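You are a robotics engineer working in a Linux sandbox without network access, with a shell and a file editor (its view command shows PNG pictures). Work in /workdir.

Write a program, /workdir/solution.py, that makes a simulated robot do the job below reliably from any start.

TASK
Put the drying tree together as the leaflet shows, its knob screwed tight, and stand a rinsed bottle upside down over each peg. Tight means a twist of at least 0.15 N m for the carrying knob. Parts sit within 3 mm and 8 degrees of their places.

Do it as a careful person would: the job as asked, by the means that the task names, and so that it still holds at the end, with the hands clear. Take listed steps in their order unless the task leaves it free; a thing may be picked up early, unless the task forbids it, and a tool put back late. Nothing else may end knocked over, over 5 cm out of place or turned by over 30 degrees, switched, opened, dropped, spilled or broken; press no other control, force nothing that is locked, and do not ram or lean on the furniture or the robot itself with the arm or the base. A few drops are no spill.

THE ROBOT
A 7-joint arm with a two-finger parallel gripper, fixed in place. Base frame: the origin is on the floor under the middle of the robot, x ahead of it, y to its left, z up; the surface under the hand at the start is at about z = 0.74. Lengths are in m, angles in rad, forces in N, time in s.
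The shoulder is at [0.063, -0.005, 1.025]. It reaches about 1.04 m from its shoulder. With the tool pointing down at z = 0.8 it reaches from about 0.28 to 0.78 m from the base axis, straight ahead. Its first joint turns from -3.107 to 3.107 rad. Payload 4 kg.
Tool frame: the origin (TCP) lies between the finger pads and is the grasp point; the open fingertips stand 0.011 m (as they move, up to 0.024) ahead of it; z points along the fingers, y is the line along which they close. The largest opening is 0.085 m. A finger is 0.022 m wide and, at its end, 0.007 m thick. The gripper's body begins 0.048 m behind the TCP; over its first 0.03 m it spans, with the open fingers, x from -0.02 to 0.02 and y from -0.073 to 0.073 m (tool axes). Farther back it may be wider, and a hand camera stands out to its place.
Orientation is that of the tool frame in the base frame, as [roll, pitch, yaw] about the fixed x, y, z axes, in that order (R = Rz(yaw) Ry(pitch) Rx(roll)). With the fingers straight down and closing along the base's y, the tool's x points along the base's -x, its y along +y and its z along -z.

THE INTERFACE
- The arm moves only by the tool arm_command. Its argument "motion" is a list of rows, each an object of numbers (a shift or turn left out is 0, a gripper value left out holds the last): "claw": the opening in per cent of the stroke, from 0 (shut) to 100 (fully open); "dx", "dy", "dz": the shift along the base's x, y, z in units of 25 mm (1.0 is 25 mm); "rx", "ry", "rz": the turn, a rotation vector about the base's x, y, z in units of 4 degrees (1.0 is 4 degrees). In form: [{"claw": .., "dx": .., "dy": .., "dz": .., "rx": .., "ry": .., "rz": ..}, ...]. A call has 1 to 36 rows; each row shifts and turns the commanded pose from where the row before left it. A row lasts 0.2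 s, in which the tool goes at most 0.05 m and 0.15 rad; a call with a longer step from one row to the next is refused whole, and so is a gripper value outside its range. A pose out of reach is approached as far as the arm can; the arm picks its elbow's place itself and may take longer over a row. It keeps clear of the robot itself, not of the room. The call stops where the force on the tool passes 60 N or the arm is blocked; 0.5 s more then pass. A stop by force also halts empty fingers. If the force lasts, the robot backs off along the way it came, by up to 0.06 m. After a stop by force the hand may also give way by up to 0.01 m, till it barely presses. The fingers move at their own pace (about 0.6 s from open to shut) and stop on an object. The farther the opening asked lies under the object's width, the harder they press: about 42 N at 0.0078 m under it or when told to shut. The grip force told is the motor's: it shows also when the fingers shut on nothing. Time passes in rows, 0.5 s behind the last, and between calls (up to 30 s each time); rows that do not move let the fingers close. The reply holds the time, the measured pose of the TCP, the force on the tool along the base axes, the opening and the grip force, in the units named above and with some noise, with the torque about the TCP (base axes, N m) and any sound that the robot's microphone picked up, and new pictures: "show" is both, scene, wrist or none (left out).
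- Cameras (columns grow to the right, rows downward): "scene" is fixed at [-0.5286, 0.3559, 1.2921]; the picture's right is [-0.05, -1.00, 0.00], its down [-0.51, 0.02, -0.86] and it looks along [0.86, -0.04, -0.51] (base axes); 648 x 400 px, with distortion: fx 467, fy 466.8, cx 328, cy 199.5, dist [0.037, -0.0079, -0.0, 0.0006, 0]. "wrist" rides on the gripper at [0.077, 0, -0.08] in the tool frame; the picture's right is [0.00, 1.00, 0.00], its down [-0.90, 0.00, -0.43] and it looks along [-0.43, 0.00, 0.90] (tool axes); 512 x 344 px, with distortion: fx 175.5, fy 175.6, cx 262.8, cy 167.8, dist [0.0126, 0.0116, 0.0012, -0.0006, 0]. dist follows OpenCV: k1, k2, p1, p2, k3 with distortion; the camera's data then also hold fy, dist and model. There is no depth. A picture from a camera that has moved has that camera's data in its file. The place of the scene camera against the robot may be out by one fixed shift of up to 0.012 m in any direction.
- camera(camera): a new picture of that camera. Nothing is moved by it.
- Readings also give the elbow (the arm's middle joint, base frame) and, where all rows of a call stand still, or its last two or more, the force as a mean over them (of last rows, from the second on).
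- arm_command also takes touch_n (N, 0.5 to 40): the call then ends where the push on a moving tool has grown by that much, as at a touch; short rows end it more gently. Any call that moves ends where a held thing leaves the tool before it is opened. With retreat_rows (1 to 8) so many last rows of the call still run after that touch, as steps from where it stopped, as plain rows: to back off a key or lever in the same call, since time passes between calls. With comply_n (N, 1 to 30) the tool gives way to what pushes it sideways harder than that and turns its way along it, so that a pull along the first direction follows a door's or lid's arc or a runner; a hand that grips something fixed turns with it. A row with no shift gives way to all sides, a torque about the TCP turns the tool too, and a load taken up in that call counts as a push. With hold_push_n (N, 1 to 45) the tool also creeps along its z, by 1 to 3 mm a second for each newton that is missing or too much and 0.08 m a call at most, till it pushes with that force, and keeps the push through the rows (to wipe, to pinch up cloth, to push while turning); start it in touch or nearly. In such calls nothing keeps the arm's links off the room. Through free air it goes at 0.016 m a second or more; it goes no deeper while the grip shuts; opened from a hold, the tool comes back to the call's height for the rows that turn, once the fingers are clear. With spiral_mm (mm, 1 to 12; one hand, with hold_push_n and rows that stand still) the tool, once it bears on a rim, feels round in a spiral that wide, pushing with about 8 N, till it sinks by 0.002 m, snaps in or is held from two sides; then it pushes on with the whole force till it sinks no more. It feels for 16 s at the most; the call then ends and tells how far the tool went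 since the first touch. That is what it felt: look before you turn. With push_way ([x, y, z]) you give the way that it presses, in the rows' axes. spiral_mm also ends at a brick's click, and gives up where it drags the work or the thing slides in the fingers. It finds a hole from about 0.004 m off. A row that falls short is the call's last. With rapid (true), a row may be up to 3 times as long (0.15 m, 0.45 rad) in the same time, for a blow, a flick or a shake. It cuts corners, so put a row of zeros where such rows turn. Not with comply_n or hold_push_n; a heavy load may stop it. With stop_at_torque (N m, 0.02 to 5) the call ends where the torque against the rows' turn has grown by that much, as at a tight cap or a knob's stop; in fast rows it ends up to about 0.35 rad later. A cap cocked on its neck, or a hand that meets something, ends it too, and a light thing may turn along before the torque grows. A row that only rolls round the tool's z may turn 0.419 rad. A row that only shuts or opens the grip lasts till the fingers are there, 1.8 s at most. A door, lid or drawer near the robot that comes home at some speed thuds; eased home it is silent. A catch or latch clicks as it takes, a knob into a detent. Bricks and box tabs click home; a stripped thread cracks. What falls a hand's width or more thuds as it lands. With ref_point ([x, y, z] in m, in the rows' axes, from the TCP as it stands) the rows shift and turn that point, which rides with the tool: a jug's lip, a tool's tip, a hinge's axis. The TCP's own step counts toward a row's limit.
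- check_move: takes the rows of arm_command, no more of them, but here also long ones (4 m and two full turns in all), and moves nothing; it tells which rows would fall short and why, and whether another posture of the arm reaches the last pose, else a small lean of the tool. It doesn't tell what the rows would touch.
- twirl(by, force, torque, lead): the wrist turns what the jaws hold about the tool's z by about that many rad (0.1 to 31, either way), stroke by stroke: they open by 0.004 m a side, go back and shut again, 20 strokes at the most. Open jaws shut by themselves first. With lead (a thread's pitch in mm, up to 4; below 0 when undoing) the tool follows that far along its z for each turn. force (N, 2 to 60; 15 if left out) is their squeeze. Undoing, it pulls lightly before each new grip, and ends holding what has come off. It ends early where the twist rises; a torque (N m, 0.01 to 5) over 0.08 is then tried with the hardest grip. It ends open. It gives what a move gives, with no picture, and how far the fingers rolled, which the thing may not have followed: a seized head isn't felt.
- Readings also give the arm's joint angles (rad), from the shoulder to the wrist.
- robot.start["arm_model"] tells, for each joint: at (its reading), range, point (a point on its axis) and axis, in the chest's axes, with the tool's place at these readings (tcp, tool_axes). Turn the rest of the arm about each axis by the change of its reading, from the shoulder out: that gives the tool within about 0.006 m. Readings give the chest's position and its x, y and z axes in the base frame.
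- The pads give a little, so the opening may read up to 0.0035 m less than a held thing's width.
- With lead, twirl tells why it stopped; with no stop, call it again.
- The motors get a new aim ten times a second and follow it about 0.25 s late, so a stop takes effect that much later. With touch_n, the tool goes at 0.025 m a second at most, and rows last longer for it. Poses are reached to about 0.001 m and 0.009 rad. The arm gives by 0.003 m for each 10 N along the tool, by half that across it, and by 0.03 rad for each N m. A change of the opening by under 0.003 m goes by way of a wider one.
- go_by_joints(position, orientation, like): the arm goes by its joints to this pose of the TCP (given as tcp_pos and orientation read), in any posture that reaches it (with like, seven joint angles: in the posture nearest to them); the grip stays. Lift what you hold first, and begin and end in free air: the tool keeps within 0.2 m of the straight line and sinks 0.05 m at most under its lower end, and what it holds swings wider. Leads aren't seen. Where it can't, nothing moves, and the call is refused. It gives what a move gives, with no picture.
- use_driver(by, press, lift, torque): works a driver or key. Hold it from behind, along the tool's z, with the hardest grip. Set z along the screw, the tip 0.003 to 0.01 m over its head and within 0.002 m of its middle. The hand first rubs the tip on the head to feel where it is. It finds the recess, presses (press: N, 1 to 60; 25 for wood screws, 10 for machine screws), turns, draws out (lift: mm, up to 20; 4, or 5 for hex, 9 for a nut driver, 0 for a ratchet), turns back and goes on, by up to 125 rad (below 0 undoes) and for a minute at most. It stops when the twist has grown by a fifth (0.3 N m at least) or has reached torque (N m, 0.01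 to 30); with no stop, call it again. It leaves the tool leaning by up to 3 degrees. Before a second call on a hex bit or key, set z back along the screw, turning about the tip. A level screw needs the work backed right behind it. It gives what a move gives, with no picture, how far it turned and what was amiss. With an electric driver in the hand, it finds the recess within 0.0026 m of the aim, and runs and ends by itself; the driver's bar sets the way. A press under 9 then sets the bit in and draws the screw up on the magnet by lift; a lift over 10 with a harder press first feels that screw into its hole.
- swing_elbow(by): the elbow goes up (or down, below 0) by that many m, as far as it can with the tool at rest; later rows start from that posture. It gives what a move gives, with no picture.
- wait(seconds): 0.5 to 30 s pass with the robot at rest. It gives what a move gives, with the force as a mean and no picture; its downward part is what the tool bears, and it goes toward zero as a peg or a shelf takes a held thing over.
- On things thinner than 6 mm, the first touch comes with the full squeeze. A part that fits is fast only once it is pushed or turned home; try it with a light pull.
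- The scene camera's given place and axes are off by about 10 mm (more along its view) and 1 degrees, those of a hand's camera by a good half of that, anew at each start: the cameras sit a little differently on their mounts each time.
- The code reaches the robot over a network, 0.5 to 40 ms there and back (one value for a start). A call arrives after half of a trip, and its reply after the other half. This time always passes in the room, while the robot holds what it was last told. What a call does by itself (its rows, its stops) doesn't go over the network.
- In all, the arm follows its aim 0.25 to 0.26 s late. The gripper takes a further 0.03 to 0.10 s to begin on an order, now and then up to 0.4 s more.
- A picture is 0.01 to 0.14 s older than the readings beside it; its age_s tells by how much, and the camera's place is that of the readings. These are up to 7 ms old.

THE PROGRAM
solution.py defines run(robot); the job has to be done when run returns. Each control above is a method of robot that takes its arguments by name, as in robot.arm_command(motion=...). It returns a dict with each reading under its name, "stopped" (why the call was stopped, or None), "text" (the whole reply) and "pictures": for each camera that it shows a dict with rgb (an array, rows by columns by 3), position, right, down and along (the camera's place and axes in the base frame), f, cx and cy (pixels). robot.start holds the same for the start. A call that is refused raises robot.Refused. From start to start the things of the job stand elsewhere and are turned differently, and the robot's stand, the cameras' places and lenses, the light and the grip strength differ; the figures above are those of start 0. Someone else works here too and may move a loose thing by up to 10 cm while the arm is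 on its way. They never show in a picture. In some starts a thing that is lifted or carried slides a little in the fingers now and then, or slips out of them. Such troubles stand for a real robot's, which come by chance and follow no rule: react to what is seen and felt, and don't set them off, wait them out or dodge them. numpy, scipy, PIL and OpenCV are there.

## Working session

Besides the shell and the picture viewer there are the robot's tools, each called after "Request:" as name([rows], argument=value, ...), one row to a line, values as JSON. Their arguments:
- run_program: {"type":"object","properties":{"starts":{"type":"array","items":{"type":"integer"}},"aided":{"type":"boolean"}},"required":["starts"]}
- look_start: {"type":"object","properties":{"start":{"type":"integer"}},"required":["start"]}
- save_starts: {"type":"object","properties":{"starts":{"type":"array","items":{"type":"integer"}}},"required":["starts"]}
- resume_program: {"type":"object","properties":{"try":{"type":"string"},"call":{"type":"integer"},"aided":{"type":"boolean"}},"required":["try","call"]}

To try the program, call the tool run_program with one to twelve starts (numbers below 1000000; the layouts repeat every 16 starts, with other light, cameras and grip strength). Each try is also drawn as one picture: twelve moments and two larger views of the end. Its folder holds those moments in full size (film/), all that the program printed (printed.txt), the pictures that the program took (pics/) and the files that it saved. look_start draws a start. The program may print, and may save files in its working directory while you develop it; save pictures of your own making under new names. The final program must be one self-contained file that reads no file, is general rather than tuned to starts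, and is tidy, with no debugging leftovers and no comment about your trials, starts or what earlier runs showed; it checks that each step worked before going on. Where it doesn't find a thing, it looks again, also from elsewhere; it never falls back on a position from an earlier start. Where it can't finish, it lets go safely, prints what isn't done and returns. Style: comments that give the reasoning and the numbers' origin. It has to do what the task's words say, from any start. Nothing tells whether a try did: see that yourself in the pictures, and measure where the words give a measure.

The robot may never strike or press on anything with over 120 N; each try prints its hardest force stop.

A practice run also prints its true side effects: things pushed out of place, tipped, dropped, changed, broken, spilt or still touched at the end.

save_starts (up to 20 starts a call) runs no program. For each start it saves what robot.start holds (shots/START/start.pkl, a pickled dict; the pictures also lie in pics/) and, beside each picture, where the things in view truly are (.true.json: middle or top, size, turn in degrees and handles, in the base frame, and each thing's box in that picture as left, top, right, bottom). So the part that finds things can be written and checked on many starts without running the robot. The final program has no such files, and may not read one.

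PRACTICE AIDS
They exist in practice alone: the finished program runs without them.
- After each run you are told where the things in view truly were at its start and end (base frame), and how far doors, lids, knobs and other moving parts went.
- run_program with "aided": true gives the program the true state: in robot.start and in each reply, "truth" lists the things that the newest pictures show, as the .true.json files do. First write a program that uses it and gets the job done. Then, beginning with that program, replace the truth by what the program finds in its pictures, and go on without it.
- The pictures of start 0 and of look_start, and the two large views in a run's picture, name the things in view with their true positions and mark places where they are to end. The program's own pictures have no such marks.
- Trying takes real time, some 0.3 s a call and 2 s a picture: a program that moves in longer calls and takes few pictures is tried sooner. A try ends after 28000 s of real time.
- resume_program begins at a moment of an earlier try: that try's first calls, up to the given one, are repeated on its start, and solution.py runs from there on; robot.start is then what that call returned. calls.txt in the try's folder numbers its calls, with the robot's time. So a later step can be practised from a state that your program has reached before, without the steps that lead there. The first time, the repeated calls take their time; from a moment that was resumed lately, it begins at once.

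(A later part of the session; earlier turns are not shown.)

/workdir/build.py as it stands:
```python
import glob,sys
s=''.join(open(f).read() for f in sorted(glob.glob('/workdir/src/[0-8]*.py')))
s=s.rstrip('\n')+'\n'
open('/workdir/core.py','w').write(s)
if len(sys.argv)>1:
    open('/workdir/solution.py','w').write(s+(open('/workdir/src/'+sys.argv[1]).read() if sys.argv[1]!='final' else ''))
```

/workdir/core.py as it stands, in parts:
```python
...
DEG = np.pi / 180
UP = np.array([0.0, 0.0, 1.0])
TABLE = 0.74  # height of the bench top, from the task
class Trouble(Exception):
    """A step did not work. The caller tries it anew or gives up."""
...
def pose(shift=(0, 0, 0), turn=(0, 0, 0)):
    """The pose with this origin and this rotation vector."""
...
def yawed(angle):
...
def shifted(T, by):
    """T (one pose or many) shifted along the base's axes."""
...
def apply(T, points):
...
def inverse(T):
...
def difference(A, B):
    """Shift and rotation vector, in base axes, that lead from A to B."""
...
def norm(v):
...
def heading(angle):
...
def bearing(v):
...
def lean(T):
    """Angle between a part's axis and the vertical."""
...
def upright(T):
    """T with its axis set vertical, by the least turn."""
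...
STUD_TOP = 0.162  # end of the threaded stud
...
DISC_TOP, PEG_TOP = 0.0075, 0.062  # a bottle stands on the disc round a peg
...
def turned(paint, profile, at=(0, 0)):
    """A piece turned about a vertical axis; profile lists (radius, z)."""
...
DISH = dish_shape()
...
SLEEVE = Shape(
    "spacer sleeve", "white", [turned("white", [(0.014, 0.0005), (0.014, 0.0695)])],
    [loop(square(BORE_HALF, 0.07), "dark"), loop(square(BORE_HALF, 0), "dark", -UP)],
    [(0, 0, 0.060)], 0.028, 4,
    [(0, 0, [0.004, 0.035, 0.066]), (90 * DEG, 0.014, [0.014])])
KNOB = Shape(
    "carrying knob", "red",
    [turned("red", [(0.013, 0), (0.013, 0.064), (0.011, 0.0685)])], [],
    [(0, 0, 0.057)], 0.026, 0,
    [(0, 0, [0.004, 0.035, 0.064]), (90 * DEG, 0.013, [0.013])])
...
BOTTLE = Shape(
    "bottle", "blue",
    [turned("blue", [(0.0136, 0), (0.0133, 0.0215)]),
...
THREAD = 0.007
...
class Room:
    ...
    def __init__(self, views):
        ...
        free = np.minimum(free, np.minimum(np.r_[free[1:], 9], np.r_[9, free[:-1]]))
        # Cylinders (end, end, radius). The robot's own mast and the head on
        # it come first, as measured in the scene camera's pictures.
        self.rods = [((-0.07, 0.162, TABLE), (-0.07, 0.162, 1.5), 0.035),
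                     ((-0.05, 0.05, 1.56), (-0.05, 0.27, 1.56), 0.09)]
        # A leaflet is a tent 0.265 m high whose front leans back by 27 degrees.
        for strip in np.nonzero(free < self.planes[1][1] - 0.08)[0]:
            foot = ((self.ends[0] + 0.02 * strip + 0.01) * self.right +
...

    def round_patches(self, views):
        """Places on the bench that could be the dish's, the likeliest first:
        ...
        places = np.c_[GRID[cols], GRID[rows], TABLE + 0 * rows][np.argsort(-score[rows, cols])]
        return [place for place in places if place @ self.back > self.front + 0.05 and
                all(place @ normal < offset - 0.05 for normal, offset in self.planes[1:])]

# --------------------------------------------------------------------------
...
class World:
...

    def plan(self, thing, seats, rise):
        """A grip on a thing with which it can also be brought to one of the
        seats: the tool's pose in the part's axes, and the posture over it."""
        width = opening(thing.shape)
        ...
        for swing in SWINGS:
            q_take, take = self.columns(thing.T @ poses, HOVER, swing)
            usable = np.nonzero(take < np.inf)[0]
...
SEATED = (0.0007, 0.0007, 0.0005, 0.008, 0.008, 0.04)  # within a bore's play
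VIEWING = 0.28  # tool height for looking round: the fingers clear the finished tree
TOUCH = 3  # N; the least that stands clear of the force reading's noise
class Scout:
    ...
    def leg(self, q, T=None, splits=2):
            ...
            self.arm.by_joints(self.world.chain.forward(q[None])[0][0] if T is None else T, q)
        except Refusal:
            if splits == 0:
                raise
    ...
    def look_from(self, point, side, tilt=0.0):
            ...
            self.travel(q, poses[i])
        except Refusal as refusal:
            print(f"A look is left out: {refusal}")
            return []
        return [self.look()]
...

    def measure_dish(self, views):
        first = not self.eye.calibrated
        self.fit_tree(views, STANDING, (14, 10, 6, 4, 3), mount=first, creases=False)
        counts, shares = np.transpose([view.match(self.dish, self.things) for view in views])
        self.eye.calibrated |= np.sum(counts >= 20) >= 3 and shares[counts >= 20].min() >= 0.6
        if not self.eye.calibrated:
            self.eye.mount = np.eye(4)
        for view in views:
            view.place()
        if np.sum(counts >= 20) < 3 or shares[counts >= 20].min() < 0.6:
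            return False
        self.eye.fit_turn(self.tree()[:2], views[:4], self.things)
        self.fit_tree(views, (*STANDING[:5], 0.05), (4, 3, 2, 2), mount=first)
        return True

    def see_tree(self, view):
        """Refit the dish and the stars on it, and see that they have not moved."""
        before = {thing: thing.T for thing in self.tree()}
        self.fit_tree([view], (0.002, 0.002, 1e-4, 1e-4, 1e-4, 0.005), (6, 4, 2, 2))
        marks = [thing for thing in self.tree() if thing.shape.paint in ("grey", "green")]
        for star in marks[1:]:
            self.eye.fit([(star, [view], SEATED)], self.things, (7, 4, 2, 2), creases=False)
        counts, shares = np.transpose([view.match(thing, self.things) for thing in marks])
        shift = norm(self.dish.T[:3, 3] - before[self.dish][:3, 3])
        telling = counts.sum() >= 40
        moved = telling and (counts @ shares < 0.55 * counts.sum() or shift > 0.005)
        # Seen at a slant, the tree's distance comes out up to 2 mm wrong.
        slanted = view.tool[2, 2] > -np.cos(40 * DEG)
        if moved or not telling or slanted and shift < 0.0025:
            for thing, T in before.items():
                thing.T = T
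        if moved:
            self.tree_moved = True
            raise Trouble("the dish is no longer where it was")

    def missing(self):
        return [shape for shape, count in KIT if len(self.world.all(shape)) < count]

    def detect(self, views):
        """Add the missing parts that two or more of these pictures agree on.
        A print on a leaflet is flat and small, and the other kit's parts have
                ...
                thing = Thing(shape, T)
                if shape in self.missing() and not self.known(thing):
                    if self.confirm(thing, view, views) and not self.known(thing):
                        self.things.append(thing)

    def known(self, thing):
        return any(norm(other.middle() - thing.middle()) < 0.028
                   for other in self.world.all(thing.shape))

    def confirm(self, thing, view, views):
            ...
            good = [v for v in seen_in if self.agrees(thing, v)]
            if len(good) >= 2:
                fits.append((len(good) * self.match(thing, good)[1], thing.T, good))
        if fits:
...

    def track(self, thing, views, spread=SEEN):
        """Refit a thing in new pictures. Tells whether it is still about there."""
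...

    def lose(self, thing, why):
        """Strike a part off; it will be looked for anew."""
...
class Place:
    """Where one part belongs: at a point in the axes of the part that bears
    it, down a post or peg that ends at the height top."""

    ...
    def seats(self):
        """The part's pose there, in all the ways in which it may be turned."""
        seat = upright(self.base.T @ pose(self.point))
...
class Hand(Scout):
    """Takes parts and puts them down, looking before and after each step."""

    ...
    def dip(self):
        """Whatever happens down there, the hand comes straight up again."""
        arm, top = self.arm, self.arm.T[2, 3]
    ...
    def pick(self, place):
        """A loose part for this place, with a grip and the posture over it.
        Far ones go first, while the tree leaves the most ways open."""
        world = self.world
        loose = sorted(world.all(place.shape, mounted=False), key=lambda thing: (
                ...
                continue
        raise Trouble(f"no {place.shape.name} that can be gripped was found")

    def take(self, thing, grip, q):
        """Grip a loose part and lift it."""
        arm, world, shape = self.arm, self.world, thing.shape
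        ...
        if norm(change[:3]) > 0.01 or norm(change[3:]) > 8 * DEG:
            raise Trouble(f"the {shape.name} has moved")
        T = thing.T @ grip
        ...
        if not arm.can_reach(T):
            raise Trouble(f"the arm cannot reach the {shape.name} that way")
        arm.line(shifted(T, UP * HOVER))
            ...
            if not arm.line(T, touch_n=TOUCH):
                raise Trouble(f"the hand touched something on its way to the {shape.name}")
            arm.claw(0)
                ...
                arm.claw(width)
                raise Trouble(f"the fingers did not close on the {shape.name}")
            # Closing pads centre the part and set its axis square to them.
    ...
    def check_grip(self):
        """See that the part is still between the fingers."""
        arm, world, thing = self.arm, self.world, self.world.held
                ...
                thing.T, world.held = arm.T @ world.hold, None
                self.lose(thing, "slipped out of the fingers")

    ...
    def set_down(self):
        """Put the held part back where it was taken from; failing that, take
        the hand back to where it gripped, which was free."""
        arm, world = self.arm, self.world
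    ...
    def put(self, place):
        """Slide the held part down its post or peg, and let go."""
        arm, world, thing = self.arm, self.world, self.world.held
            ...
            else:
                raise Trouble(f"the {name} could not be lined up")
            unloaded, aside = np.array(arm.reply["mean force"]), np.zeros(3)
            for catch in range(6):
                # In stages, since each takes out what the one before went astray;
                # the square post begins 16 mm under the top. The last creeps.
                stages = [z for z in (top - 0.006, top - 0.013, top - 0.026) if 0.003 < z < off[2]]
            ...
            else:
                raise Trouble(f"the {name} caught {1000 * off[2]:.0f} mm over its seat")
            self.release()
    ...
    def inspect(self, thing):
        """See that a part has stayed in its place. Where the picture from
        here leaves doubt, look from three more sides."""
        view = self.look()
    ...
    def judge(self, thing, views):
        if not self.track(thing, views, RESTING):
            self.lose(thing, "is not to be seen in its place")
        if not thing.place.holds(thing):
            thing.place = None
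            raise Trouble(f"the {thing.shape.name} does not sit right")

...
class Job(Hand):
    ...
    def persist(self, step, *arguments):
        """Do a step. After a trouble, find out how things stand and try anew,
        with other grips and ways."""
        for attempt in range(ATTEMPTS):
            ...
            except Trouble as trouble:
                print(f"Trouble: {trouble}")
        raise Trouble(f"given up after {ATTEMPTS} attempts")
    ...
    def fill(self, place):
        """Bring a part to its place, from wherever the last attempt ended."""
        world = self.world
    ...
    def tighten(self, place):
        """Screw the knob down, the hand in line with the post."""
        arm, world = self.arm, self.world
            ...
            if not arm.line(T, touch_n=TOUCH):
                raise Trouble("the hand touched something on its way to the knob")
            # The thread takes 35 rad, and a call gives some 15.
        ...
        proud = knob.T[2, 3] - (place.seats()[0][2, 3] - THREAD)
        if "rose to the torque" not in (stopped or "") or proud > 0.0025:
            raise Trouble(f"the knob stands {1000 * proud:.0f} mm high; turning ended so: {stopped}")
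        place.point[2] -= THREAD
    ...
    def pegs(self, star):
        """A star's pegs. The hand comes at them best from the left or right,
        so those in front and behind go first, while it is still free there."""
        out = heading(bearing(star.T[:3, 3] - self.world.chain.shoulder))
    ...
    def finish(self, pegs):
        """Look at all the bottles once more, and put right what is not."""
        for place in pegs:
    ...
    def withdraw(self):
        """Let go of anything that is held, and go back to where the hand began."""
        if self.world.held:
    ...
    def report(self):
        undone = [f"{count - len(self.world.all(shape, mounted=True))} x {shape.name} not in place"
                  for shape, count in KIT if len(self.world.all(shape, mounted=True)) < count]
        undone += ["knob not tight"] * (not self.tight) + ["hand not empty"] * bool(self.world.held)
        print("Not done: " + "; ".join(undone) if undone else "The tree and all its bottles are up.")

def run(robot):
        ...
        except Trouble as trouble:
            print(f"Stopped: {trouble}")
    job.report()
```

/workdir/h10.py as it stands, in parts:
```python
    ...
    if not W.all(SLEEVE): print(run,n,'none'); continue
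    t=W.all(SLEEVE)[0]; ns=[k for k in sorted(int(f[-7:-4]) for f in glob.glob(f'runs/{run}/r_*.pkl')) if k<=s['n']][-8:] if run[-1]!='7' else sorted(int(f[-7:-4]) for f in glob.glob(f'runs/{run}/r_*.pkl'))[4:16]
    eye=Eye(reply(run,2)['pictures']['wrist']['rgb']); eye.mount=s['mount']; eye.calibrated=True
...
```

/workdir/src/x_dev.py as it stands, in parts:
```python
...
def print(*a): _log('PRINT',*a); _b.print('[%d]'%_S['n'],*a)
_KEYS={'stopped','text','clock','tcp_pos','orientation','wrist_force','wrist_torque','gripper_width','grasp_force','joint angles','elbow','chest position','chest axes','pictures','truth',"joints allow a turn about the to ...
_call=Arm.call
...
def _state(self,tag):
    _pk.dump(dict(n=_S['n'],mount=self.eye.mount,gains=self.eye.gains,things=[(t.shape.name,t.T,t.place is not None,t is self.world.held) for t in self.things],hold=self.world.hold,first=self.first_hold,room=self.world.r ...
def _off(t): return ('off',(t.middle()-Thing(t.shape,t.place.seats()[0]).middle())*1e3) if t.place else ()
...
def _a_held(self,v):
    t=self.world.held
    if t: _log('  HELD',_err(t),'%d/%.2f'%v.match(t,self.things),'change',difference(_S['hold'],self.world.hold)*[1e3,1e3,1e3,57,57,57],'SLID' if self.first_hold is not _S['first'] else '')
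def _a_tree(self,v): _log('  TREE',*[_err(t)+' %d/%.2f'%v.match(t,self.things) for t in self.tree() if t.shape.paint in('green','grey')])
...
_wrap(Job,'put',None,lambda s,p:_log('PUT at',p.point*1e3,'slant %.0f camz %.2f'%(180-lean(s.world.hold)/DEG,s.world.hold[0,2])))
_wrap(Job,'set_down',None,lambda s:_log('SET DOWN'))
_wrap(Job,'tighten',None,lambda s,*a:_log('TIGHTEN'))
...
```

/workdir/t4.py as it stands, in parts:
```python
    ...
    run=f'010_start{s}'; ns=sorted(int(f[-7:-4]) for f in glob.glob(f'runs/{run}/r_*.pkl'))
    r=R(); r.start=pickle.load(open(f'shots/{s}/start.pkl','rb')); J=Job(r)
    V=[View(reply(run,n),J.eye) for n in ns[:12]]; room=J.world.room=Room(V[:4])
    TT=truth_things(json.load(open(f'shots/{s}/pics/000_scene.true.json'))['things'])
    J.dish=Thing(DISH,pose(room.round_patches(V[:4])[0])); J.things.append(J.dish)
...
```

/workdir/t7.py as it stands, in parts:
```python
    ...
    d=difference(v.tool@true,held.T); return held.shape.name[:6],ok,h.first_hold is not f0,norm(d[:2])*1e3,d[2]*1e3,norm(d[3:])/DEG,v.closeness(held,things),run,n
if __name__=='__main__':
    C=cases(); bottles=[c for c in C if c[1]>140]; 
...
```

View /workdir/v/m1.png

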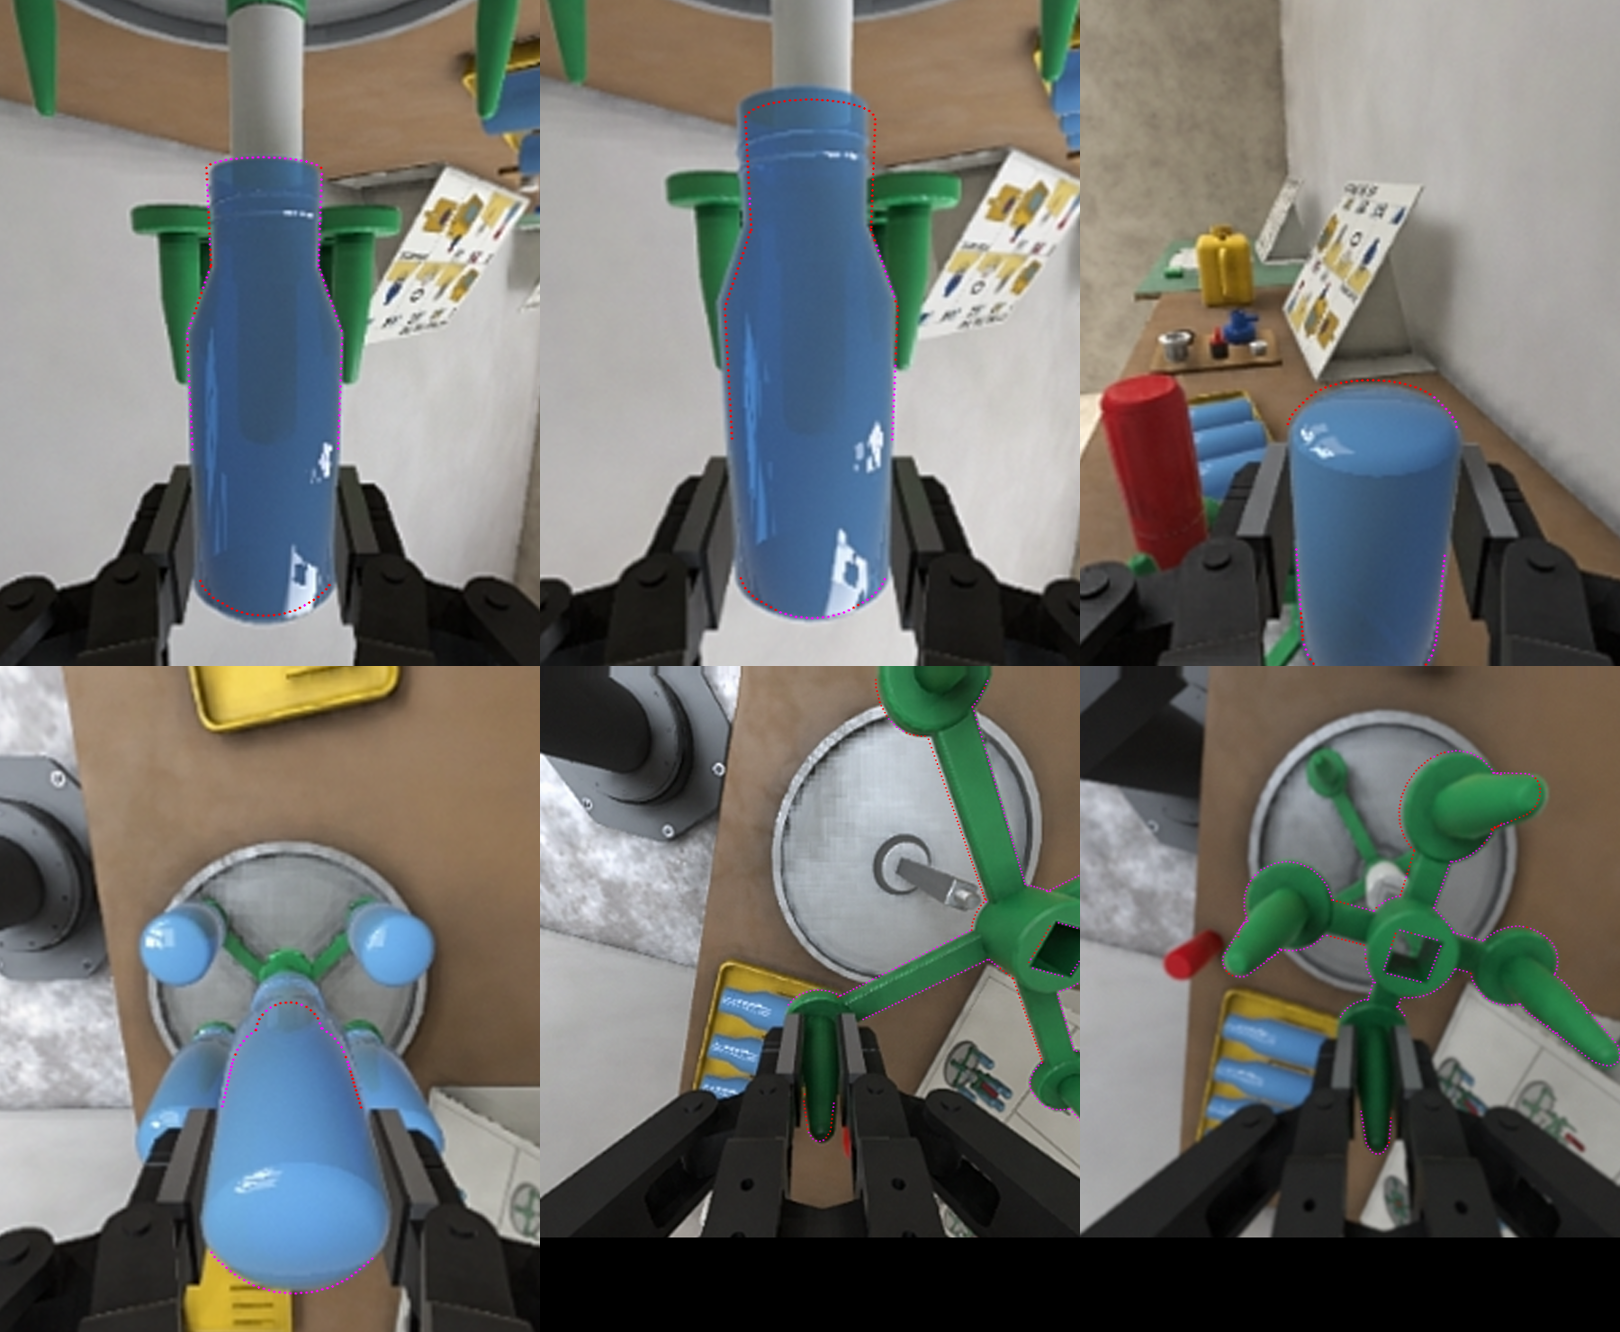

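```bash
cd /workdir && python3 - <<'E'
from ed import *
# ---- room
sub(R,'''        # Cylinders (end, end, radius). The robot's own mast and the head on
        # it come first, as measured in the scene camera's pictures.
        self.rods = [((-0.07, 0.162, TABLE), (-0.07, 0.162, 1.5), 0.035),
                     ((-0.05, 0.05, 1.56), (-0.05, 0.27, 1.56), 0.09)]
''','''        # Cylinders (end, end, radius). The robot's own mast and the head on
        # it come first, as measured in the scene camera's pictures. The robot
        # keeps its elbow some 0.175 m from the head's axis.
        self.rods = [((-0.07, 0.162, TABLE), (-0.07, 0.162, 1.5), 0.035),
                     ((-0.05, 0.03, 1.56), (-0.05, 0.27, 1.56), 0.115)]
''')
sub(R,'''    def round_patches(self, views):''','''    def on_bench(self, point, margin=0.0):
        return (point @ self.back > self.front + margin and
                all(point @ normal < offset - margin for normal, offset in self.planes[1:]))

    def round_patches(self, views):''')
sub(R,'''        return [place for place in places if place @ self.back > self.front + 0.05 and
                all(place @ normal < offset - 0.05 for normal, offset in self.planes[1:])]
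''','''        return [place for place in places if self.on_bench(place, 0.05)]
''')
# ---- plan
sub(P,'''    def plan(self, thing, seats, rise):
        """A grip on a thing with which it can also be brought to one of the
        seats: the tool's pose in the part's axes, and the posture over it."""''','''    def plan(self, thing, hover, seats, rise):
        """A grip on a thing with which it can also be brought to one of the
        seats: the tool's pose in the part's axes, and the posture over it."""''')
sub(P,'self.columns(thing.T @ poses, HOVER, swing)','self.columns(thing.T @ poses, hover, swing)')
# ---- scout
sub(S,'''        except Refusal as refusal:
            print(f"A look is left out: {refusal}")
''','''        except Refusal:
''')
between(S,'    def measure_dish(','    def missing(','''    def measure_dish(self, views):
        first = not self.eye.calibrated
        self.fit_tree(views, STANDING, (14, 10, 6, 4, 3), mount=first, creases=False)
        counts, shares = np.transpose([view.match(self.dish, self.things) for view in views])
        found = np.sum(counts >= 20) >= 3 and shares[counts >= 20].min() >= 0.6
        if first:
            self.eye.calibrated, self.eye.mount = found, self.eye.mount if found else np.eye(4)
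            for view in views:
                view.place()
        if found:
            self.eye.fit_turn(self.tree(), views[:4], self.things)
            self.fit_tree(views, (*STANDING[:5], 0.05), (4, 3, 2, 2), mount=first)
            self.fit_stars(views)
        return found

    def fit_stars(self, views):
        stars = [thing for thing in self.tree() if thing.shape.paint == "green"]
        for star in stars:
            self.eye.fit([(star, views, SEATED)], self.things, (7, 4, 2, 2), creases=False)
        return stars

    def see_tree(self, view):
        """Refit the dish and the stars on it, and see that they have not moved.
        If they had, hardly any of their outline would lie on an edge."""
        before = {thing: thing.T for thing in self.tree()}
        self.fit_tree([view], (0.002, 0.002, 1e-4, 1e-4, 1e-4, 0.005), (6, 4, 2, 2))
        marks = [self.dish] + self.fit_stars([view])
        counts, shares = np.transpose([view.match(thing, self.things) for thing in marks])
        shift = norm(self.dish.T[:3, 3] - before[self.dish][:3, 3])
        share = counts @ shares / max(counts.sum(), 1)
        # Seen at a slant, the tree's distance comes out up to 2 mm wrong.
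        slanted = view.tool[2, 2] > -np.cos(40 * DEG)
        if counts.sum() < 40 or share < 0.6 or slanted and shift < 0.0025:
            for thing, T in before.items():
                thing.T = T
        if counts.sum() >= 40 and (share < 0.35 or shift > 0.005 or counts[0] > 80 > 160 * shares[0]):
            self.tree_moved = True
            raise Trouble("the dish is no longer where it was")

''')
sub(S,'(share < 0.35 or shift > 0.005 or counts[0] > 80 > 160 * shares[0])','(share < 0.35 or shift > 0.005)')
sub(S,'''                if shape in self.missing() and not self.known(thing):
                    if self.confirm(thing, view, views) and not self.known(thing):
                        self.things.append(thing)

    def known(self, thing):
        return any(norm(other.middle() - thing.middle()) < 0.028
                   for other in self.world.all(thing.shape))
''','''                if shape in self.missing() and self.could_be(thing):
                    if self.confirm(thing, view, views) and self.could_be(thing):
                        self.things.append(thing)

    def could_be(self, thing):
        """On the bench, and not where one of its kind is known to be?"""
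        return self.world.room.on_bench(thing.middle(), -0.01) and all(
            norm(other.middle() - thing.middle()) > 0.028 for other in self.world.all(thing.shape))
''')
sub(S,'''            if len(good) >= 2:
                fits.append(''','''            # A strip of white paper or floor can have four fifths of a lying
            # sleeve's outline, in the odd picture.
            strip = thing.shape is SLEEVE and lean(thing.T) > 45 * DEG
            if len(good) >= 2 and not (strip and self.match(thing, seen_in)[1] < 0.8):
                fits.append(''')
between(S,'    def track(','    def lose(','''    def track(self, thing, views, spread=SEEN, least=0.6):
        """Refit a thing in new pictures. Tells whether it is still about there."""
        was = thing.T
        self.eye.fit([(thing, views, spread)], self.things, (10, 6, 3, 2), creases=False)
        count, share = self.match(thing, views)
        if count < 12 or share < least:
            thing.T = was
        return thing.T is not was

''')
sub(S,'''VIEWING = 0.28''','''PEGGED = (0.002, 0.002, 0.0005, 0.008, 0.008, 0.04)  # within a bottle's play on its peg
VIEWING = 0.28''')
E
cat > src/80_job.py <<'E'

# --------------------------------------------------------------------------
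# Handling
# --------------------------------------------------------------------------

# Once a part is on its post, rubbing pushes with up to 3 N (then the dish
# slides), and that is no reason to stop.
RUBBING = 6


class Place:
    """Where one part belongs: at a point in the axes of the part that bears
    it, down a post or peg that ends at the height top."""

    def __init__(self, shape, base, point, top):
        self.shape, self.base, self.point = shape, base, np.array(point)
        self.depth = top - point[2]

    def seats(self):
        """The part's pose there, in all the ways in which it may be turned."""
        seat = upright(self.base.T @ pose(self.point))
        return np.array([seat @ yawed(angle * DEG)
                         for angle in range(0, 360, 360 // (self.shape.turns or 24))])

    def distance(self, thing):
        return norm(thing.middle() - Thing(self.shape, self.seats()[0]).middle())

    def holds(self, thing):
        """A part that is down on its post or peg has less play than the task's
        3 mm and 8 degrees; one that is not is off by far more. Pictures may
        add 3 mm."""
        turn = min(norm(difference(seat, thing.T)[3:]) for seat in self.seats())
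        return (self.distance(thing) < 0.006 and
                (turn if self.shape.paint == "green" else lean(thing.T)) < 8 * DEG)


class Hand(Scout):
    """Takes parts and puts them down, looking before and after each step."""

    def __init__(self, robot):
        super().__init__(robot)
        # The held part's pose in tool axes, as gripped or after the last slide;
        # the pose that fitted the picture best then, and how well.
        self.first_hold = self.seeming_hold = self.first_score = None
        self.taken = None  # how it lay, and the tool's pose and posture there

    @contextmanager
    def dip(self):
        """Whatever happens down there, the hand comes straight up again."""
        arm, top = self.arm, self.arm.T[2, 3]
        try:
            yield
        finally:
            arm.line(shifted(arm.T, UP * (top - arm.T[2, 3])), step=0.014)

    def hover(self, T):
        """How far a part with this pose has to be lifted: off the post, if need be."""
        on_post = norm((T - self.dish.T)[:2, 3]) < 0.02
        return max(HOVER, on_post * (TABLE + STUD_TOP + 0.02 - T[2, 3]))

    def pick(self, place):
        """A loose part for this place, with a grip and the posture over it.
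        One that is in the way there goes first; then far ones, while the tree
        leaves the most ways open."""
        world = self.world
        loose = sorted(world.all(place.shape, mounted=False), key=lambda thing: (
            place.distance(thing) > 0.07,
            world.doubt * world.dice.random() - norm(thing.middle() - world.chain.shoulder)))
        for thing in loose:
            with suppress(Refusal):
                return thing, *world.plan(thing, self.hover(thing.T), place.seats(),
                                          place.depth + HEADROOM)
        raise Trouble(f"no {place.shape.name} that can be gripped was found")

    def take(self, thing, grip, q):
        """Grip a loose part and lift it."""
        arm, world, shape = self.arm, self.world, thing.shape
        width, planned, hover = opening(shape), thing.T, UP * self.hover(thing.T)
        arm.claw(width)
        self.travel(q, shifted(planned @ grip, hover))
        view = self.look()
        if not self.track(thing, [view]):
            self.lose(thing, "is no longer where it was")
        self.settle(thing, [view])
        change = difference(planned, thing.T)
        if norm(change[:3]) > 0.01 or norm(change[3:]) > 8 * DEG:
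            raise Trouble(f"the {shape.name} has moved")
        T = thing.T @ grip
        if shape is SLEEVE:  # only its bore tells how it is turned
            self.eye.fit_turn([thing], [view], self.things)
        if not arm.can_reach(T):
            raise Trouble(f"the arm cannot reach the {shape.name} that way")
        arm.line(shifted(T, hover))
        with self.dip():
            if not arm.line(T, touch_n=TOUCH):
                raise Trouble(f"the hand touched something on its way to the {shape.name}")
            arm.claw(0)
            if abs(arm.width - shape.width) > 0.005:
                arm.claw(width)
                raise Trouble(f"the fingers did not close on the {shape.name}")
            # Closing pads centre the part and set its axis square to them.
            hold = inverse(arm.T) @ thing.T
            point, axis = min(apply(hold, np.array(shape.grips)), key=norm), hold[:3, 2]
            hold = pose(point * (1, 0, 1), np.cross(axis, axis * (1, 0, 1))) @ shifted(hold, -point)
            world.held, world.hold, self.first_hold = thing, hold, hold
            self.taken = arm.T @ hold, T, q
            self.first_score, self.seeming_hold = self.fit_held(self.look(), hold, 0.004, 0.07, 8)
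        self.check_grip()

    def check_grip(self):
        """See that the part is still between the fingers."""
        arm, world, thing = self.arm, self.world, self.world.held
        if thing and (arm.reply["stopped"] or arm.width < thing.shape.width - 0.004):
            arm.claw(0)
            if arm.width < 0.003:
                thing.T, world.held = arm.T @ world.hold, None
                self.lose(thing, "slipped out of the fingers")

    def fit_held(self, view, hold, slide=0.001, swing=0.012, reach=4):
        """Fit the held part, which can slide and swing between the pads, may
        roll about the stretch that is gripped, and hardly moves in any other
        way. Gives the fit's score and the part's pose in tool axes."""
        thing, tool = self.world.held, view.tool
        thing.T = tool @ hold
        # The spread about the TCP in tool axes, carried over to the part's origin.
        lever, axis = thing.T[:3, 3] - tool[:3, 3], thing.T[:3, 2]
        M = np.kron(np.eye(2), tool[:3, :3])
        M[:3, 3:] = np.cross(tool[:3, :3].T, lever).T
        spread = M * (slide, 0.0005, slide, 0.008, swing, 0.008)
        roll = 0.05 * np.r_[np.cross(axis, lever), axis]
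        reaches = [r for r in (12, 8, 4, 3, 2, 2) if r <= reach]
        self.eye.fit([(thing, [view], spread @ spread.T + np.outer(roll, roll))],
                     self.things, reaches)
        return view.closeness(thing, self.things), inverse(tool) @ thing.T

    def see_held(self, view):
        """Measure how the part sits in the fingers. So near the lens, a small
        error of the camera's place looks like a slide. So slides are measured
        against the picture taken on gripping, and believed only where they fit
        clearly better; a swing only where it fits better still."""
        world, seeming = self.world, self.seeming_hold
        score = self.fit_held(view, seeming)[0]
        if score < max(self.first_score - 0.1, 0.5):
            slides = [pose((x, 0, z)) for x, z in [(0, 0), (0, 0.008), (0.008, 0), (-0.008, 0)]]
            swings = [pose(turn=(0, angle * DEG, 0)) for angle in (7, -7, 15, -15)]
            bar = max(score + 0.12, 0.5)
            for starts, swing in ((slides, 0.012), (slides + swings, 0.1)):
                slid = max((self.fit_held(view, start @ seeming, 0.006, swing, 12)
                            for start in starts), key=lambda fit: fit[0])
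                if slid[0] > bar:
                    score, self.seeming_hold = slid
                    bar = score + 0.04
            if self.seeming_hold is not seeming:
                self.first_hold = self.first_hold @ inverse(seeming) @ self.seeming_hold
        if score > 0.4:
            world.hold = self.fit_held(view, self.first_hold)[1]
        world.held.T = view.tool @ world.hold
        if score <= 0.4:
            raise Trouble(f"the {world.held.shape.name} does not show in the fingers as it should")

    def release(self):
        thing = self.world.held
        thing.T, self.world.held = self.arm.T @ self.world.hold, None
        self.arm.claw(opening(thing.shape))

    def set_down(self):
        """Put the held part back where it was taken from; failing that, take
        the hand back to where it gripped, which was free."""
        arm, world = self.arm, self.world
        rest, T, q = self.taken
        turns = np.arange(-180, 180, 15) * DEG if world.held.shape.turns == 0 else np.zeros(1)
        poses = np.array([rest @ yawed(turn) @ inverse(world.hold) for turn in turns])
        with suppress(Refusal):
            i, q = world.choose(poses, self.hover(rest), opening(world.held.shape), arm.q, abs(turns))
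            T = poses[i]
        self.travel(q, shifted(T, UP * self.hover(rest)))
        with self.dip():
            if arm.line(shifted(T, UP * 0.005), touch_n=TOUCH):
                arm.line(shifted(T, UP * -0.002), step=0.001, touch_n=TOUCH)
            self.release()

    def force(self):
        """The mean force on the tool at rest; it is good to 0.3 N."""
        return np.array(self.arm.call("wait", seconds=0.5)["mean force"])

    def engaged(self):
        """Whether the held part is on its post, and not on top of it: lifted
        by a hair and moved sideways, it then meets the post."""
        arm, T = self.arm, self.arm.T
        across = heading(bearing(T[:3, 1]))  # the pads bear this way best
        pushes = []
        for side in (1, -1):
            arm.line(shifted(T, 0.0015 * UP + 0.0022 * side * across))
            pushes.append(-self.force() @ across)
        arm.line(T)
        return pushes[0] - pushes[1] > 1.5

    def put(self, place):
        """Slide the held part down its post or peg, and let go."""
        arm, world, thing = self.arm, self.world, self.world.held
        name, top = thing.shape.name, place.depth
        i, q = world.choose(place.seats() @ inverse(world.hold), top + HEADROOM,
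                            opening(thing.shape), arm.q)

        def aim(height):
            return shifted(place.seats()[i] @ inverse(world.hold), UP * height)

        def measure():
            self.check_grip()
            view = self.look()
            self.see_held(view)
            self.see_tree(view)
            return difference(aim(0), arm.T)

        def lower(start, aside):
            """In stages, since each takes out what the one before went astray;
            the square post begins 16 mm under the top. The last one creeps."""
            stages = [(z, 0.005) for z in (top - 0.006, top - 0.013, top - 0.026) if 0.003 < z < start]
            for z, step in stages + [(0.003, 0.005), (-0.001, 0.001)]:
                limit = RUBBING if arm.T[2, 3] < aim(top - 0.022)[2, 3] else TOUCH
                if not arm.line(shifted(aim(z), aside), step=step, touch_n=limit):
                    break

        self.travel(q, aim(top + HEADROOM))
        with self.dip():
            for _ in range(5):
                off = measure()
                if norm(off[:2]) < 0.002 and off[2] < top + 0.013 and norm(off[3:]) < 2 * DEG:
                    break
                arm.line(aim(top + 0.01), step=0.01, touch_n=TOUCH)
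            else:
                raise Trouble(f"the {name} could not be lined up")
            unloaded, aside = np.array(arm.reply["mean force"]), np.zeros(3)
            for catch in range(7):
                lower(off[2], aside)
                off = measure()
                push = (arm.reply["mean force"] - unloaded) * (1, 1, 0)
                # A held part's height is known to some 3 mm. The knob goes only
                # 8 mm down its stud, so there the hand feels for it as well.
                if off[2] < 0.005 and (top > 0.02 or self.engaged()):
                    break
                # Give way to a post that pushes sideways. On a flat end, feel
                # round in steps of about a bore's play.
                if norm(push) > 1:
                    aside = off[:3] * (1, 1, 0) + 0.001 * push / norm(push)
                else:
                    aside = 0.0005 * (2 + catch // 2) * heading(catch * 144 * DEG)
                arm.line(shifted(aim(max(off[2], 0) + 0.002), aside))
            else:
                self.tree_moved = True  # for all that is known
                raise Trouble(f"the {name} caught {1000 * off[2]:.0f} mm over its seat")
            self.release()
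            thing.T, thing.place = place.seats()[i], place

    def sits(self, thing, views, least=0.5):
        """Whether these pictures show a part in its place."""
        was = thing.T
        if not (self.track(thing, views, PEGGED if thing.shape is BOTTLE else SEATED, least) and
                thing.place.holds(thing)):
            thing.T = was
        return thing.T is not was

    def inspect(self, thing):
        """See that a part has stayed in its place. Where the picture from
        here leaves doubt, look from three more sides."""
        view = self.look()
        self.see_tree(view)
        if not self.sits(thing, [view]):
            self.judge(thing)

    def look_over(self, point):
        stations = self.sides(point * (1, 1, 0) + UP * (TABLE + VIEWING), (110, 0, -110))
        views = [view for station in stations for view in self.look_from(*station)]
        if not views:
            raise Trouble("the hand cannot get over the tree")
        for view in views:
            self.see_tree(view)
        return views

    def judge(self, thing):
        views = self.look_over(thing.middle())
        if self.sits(thing, views):
            return
        if not self.track(thing, views, RESTING):
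            self.lose(thing, "is not to be seen in its place")
        if not thing.place.holds(thing):
            thing.place = None
            raise Trouble(f"the {thing.shape.name} does not sit right")


# --------------------------------------------------------------------------
# The job
# --------------------------------------------------------------------------

ATTEMPTS = 10  # for each step
TWIST = 0.25  # N m; 0.15 is asked for, and the wrist's reading is noisy
LEAD = 1.25  # mm a turn, as for an M8 stud


class Job(Hand):

    def __init__(self, robot):
        super().__init__(robot)
        self.home = self.arm.q, self.arm.T
        self.tight = False
        self.failed_puts = 0  # with the present grip
        self.vain_searches = 0

    def persist(self, step, *arguments):
        """Do a step. After a trouble, find out how things stand and try anew,
        with other grips and ways. Tells whether the step was done."""
        for attempt in range(ATTEMPTS):
            self.world.doubt = 0.15 * attempt
            try:
                self.check_grip()
                if self.tree_moved:
                    self.refind_dish()
                step(*arguments)
                return True
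            except Trouble as trouble:
                print(f"Trouble: {trouble}")
        return False

    def occupant(self, place):
        return next((thing for thing in self.things if thing.place is place), None)

    def recover(self, place):
        """Look for a part that has gone missing. If that was near its place,
        it may have dropped into it."""
        near, seat = self.lost_near, place.seats()[0]
        if norm((near - seat[:3, 3])[:2]) < 0.04:
            views = self.look_over(seat[:3, 3])
            thing = Thing(place.shape, seat)
            thing.place = place
            if self.sits(thing, views, 0.7):
                self.things.append(thing)
        self.search(near)

    def fill(self, place):
        """Bring a part to its place, from wherever the last attempt ended."""
        world = self.world
        if world.held and (self.failed_puts >= 3 or world.held.shape is not place.shape):
            self.set_down()
        if self.lost_near is not None and not world.held:
            self.recover(place)
        if not world.held and not self.occupant(place):
            if not world.all(place.shape, mounted=False) and self.vain_searches < 2:
                self.search(self.dish.T[:3, 3], most=24)
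                self.vain_searches += not world.all(place.shape, mounted=False)
            self.take(*self.pick(place))
            self.failed_puts = 0
        if world.held:
            self.failed_puts += 1
            self.put(place)
        self.inspect(self.occupant(place))

    def tighten(self, place):
        """Screw the knob down, the hand in line with the post."""
        arm, world = self.arm, self.world
        if not self.occupant(place):
            self.fill(place)
        knob = self.occupant(place)
        poses, costs = grips(knob)
        poses = poses[costs == 0]
        i, q = world.choose(upright(knob.T) @ poses, 0.04, opening(KNOB), arm.q)
        arm.claw(opening(KNOB))
        self.travel(q, shifted(upright(knob.T) @ poses[i], UP * 0.04))
        self.see_tree(self.look())
        T = upright(knob.T) @ poses[i]
        T[:2, 3] = self.dish.T[:2, 3]
        with self.dip():
            arm.line(shifted(T, UP * 0.025))
            if not arm.line(T, touch_n=TOUCH):
                raise Trouble("the hand touched something on its way to the knob")
            # The thread takes 35 rad, and a call gives some 15.
            for _ in range(5):
                stopped = arm.call("twirl", by=31, force=20, torque=TWIST, lead=LEAD)["stopped"]
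                if stopped:
                    break
            knob.T = shifted(knob.T, UP * (arm.T[2, 3] - T[2, 3]))
            arm.claw(opening(KNOB))
        view = self.look()
        self.see_tree(view)
        self.track(knob, [view], (0.0005, 0.0005, 0.005, 0.008, 0.008, FREE))
        proud = knob.T[2, 3] - (place.seats()[0][2, 3] - THREAD)
        if "rose to the torque" not in (stopped or "") or proud > 0.0025:
            raise Trouble(f"the knob stands {1000 * proud:.0f} mm high; turning ended so: {stopped}")
        place.point[2] -= THREAD
        self.tight = True

    def pegs(self, star):
        """A star's pegs. The hand comes at them best from the left or right,
        so those in front and behind go first, while it is still free there."""
        out = heading(bearing(star.T[:3, 3] - self.world.chain.shoulder))
        places = [Place(BOTTLE, star, (x, y, DISC_TOP), PEG_TOP) for x, y, _ in star.shape.grips]
        return sorted(places, key=lambda place: -abs(star.T[:3, :3] @ place.point @ out))

    def finish(self, pegs):
        """Look at all the bottles once more, and put right what is not."""
        for place in pegs:
            if not self.occupant(place):
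                self.fill(place)
        views = self.look_over(self.dish.T[:3, 3])
        for thing in self.world.all(BOTTLE, mounted=True):
            if self.match(thing, views)[0] >= 40 and not self.sits(thing, views):
                self.judge(thing)

    def work(self):
        """The leaflet's steps in their order. Each rests on the one before,
        except that one bottle does not depend on another."""
        self.survey()
        places = [Place(shape, self.dish, (0, 0, height), STUD_TOP) for shape, height in STACK]
        steps = [(self.fill, place) for place in places] + [(self.tighten, places[-1])]
        if all(self.persist(*step) for step in steps):
            pegs = [peg for place in places[::2] for peg in self.pegs(self.occupant(place))]
            for place in pegs:
                self.persist(self.fill, place)
            self.persist(self.finish, pegs)

    def withdraw(self):
        """Let go of anything that is held, and go back to where the hand began."""
        if self.world.held:
            self.set_down()
        if self.world.room:
            self.travel(*self.home)

    def report(self):
        undone = [f"{count - len(self.world.all(shape, mounted=True))} x {shape.name} not in place"
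                  for shape, count in KIT if len(self.world.all(shape, mounted=True)) < count]
        undone += ["knob not tight"] * (not self.tight) + ["hand not empty"] * bool(self.world.held)
        print("Not done: " + "; ".join(undone) if undone else "The tree and all its bottles are up.")


def run(robot):
    job = Job(robot)
    try:
        job.work()
    except Trouble as trouble:
        print(f"Stopped: {trouble}")
    job.tree_moved = False  # no need to look for the dish any more
    job.persist(job.withdraw)
    job.report()
E
python3 - <<'E'
from ed import *
sub(X,"first=self.first_hold,","first=self.first_hold,seeming=self.seeming_hold,score=self.first_score,")
sub(X,"'%d/%.2f'%v.match(t,self.things),'change'","'%d/%.2f'%v.match(t,self.things),'cl %.2f/%.2f'%(v.closeness(t,self.things),self.first_score),'change'")
sub(X,"_wrap(Job,'set_down'","_wrap(Job,'take',lambda s,*a:s.world.held and _log('  SEEMING',difference(s.first_hold,s.seeming_hold)*[1e3,1e3,1e3,57,57,57],'%.2f'%s.first_score))\n_wrap(Job,'set_down'")
E
python3 build.py x_dev.py && python3 -c "import solution" && grep -h "wait" runs/*/calls.txt | head -3; cat > t9.py <<'E'
# offline survey on the pictures of run 011
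from h1 import *
import json, multiprocessing as mp
class R: pass
def one(s):
    run=f'011_start{s}'; st=pickle.load(open(sorted(glob.glob(f'runs/{run}/st_*_search.pkl'))[0],'rb')); ns=[n for n in sorted(int(f[-7:-4]) for f in glob.glob(f'runs/{run}/r_*.pkl')) if n<=st['n']]
    r=R(); r.start=pickle.load(open(f'shots/{s}/start.pkl','rb')); J=Job(r); J.eye.mount=st['mount']; J.eye.calibrated=True
    V=[View(reply(run,n),J.eye) for n in ns]; J.world.room=Room(V[:12])
    TT=truth_things(json.load(open(f'shots/{s}/pics/000_scene.true.json'))['things']+reply(run,ns[-1])['truth']+reply(run,ns[-2])['truth']+reply(run,ns[4])['truth'])
    J.dish=Thing(DISH,st['things'][0][1]); J.things.append(J.dish); t0=time.time()
    J.detect(V[4:12]); out=f'{s} {len(V)} {[m.name for m in J.missing()]} {time.time()-t0:.0f}s '
    for t in J.things[1:]:
        u=min([u for u in TT if u.shape is t.shape],key=lambda u:norm(u.middle()-t.middle())); sv=sorted(V[4:12],key=lambda v:-v.match(t,J.things)[0])[:4]
        out+='%s %.0f/%.2f '%(t.shape.name[:2],norm(u.middle()-t.middle())*1e3,J.match(t,sv)[1])
    return out
if __name__=='__main__':
    with mp.Pool(2) as p: print('\n'.join(p.map(one,range(3,15))))
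E
time python3 t9.py
```

```text
3 4.8 s wait
4 5.8 s wait
5 6.8 s wait
3 12 [] 30s la 1/0.96 sm 1/0.97 bo 1/1.00 bo 1/1.00 bo 1/0.99 bo 0/0.99 bo 1/1.00 bo 1/0.99 bo 1/0.98 bo 1/1.00 ca 0/0.97 sp 1/0.95 
4 12 [] 33s la 0/0.98 sm 0/0.98 bo 1/0.99 bo 1/1.00 bo 2/0.98 bo 1/0.99 bo 1/0.97 bo 1/0.99 bo 1/1.00 bo 1/0.99 ca 1/0.95 sp 0/0.87 
5 12 [] 29s la 1/0.98 sm 0/0.96 bo 1/0.98 bo 1/1.00 bo 1/1.00 bo 1/1.00 bo 1/1.00 bo 2/1.00 bo 2/0.99 bo 2/0.94 ca 0/0.97 sp 1/0.97 
6 12 [] 33s la 1/0.92 sm 1/0.98 bo 1/0.99 bo 1/0.99 bo 1/1.00 bo 1/1.00 bo 1/1.00 bo 2/0.99 bo 1/1.00 bo 2/1.00 ca 2/0.98 sp 1/0.99 
7 15 ['bottle', 'spacer sleeve'] 51s la 2/0.94 sm 0/0.98 bo 1/1.00 bo 1/0.99 bo 1/0.96 bo 1/0.98 bo 1/0.98 bo 2/0.98 bo 1/0.98 ca 0/0.99 
8 12 [] 34s la 1/0.96 sm 1/0.95 bo 2/0.99 bo 1/1.00 bo 1/1.00 bo 1/0.97 bo 1/1.00 bo 1/0.97 bo 2/1.00 bo 2/0.99 ca 1/0.99 sp 1/0.95 
9 12 [] 35s la 1/0.94 sm 0/0.97 bo 1/1.00 bo 1/0.99 bo 1/0.97 bo 1/1.00 bo 0/1.00 bo 1/0.99 bo 2/0.98 bo 1/0.95 ca 0/1.00 sp 0/0.90 
10 12 [] 32s la 1/0.95 sm 0/0.94 bo 1/0.99 bo 1/1.00 bo 1/1.00 bo 1/0.97 bo 1/1.00 bo 2/1.00 bo 1/0.99 bo 1/0.99 ca 0/0.95 sp 1/0.78 
11 12 [] 30s la 0/0.98 sm 0/0.95 bo 1/0.99 bo 1/1.00 bo 1/0.99 bo 1/0.96 bo 2/0.94 bo 3/0.97 bo 2/0.95 bo 1/0.97 ca 1/0.99 sp 1/0.95 
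12 12 [] 35s la 1/0.98 sm 1/0.97 bo 1/1.00 bo 1/0.99 bo 2/0.99 bo 2/0.98 bo 1/0.98 bo 1/1.00 bo 1/0.99 bo 2/0.92 ca 0/1.00 sp 0/0.98 
13 12 [] 32s la 1/0.92 sm 1/0.96 bo 0/0.98 bo 0/0.99 bo 1/0.92 bo 1/0.96 bo 0/0.94 bo 1/0.97 bo 0/0.97 bo 2/0.96 ca 1/0.98 sp 0/0.92 
14 12 [] 35s la 1/0.95 sm 1/0.98 bo 1/1.00 bo 2/0.99 bo 2/0.99 bo 1/1.00 bo 2/1.00 bo 1/1.00 bo 2/0.99 bo 3/1.00 ca 1/0.99 sp 0/0.99 
real	3m58.024s
user	6m5.485s
sys	0m6.475s
```

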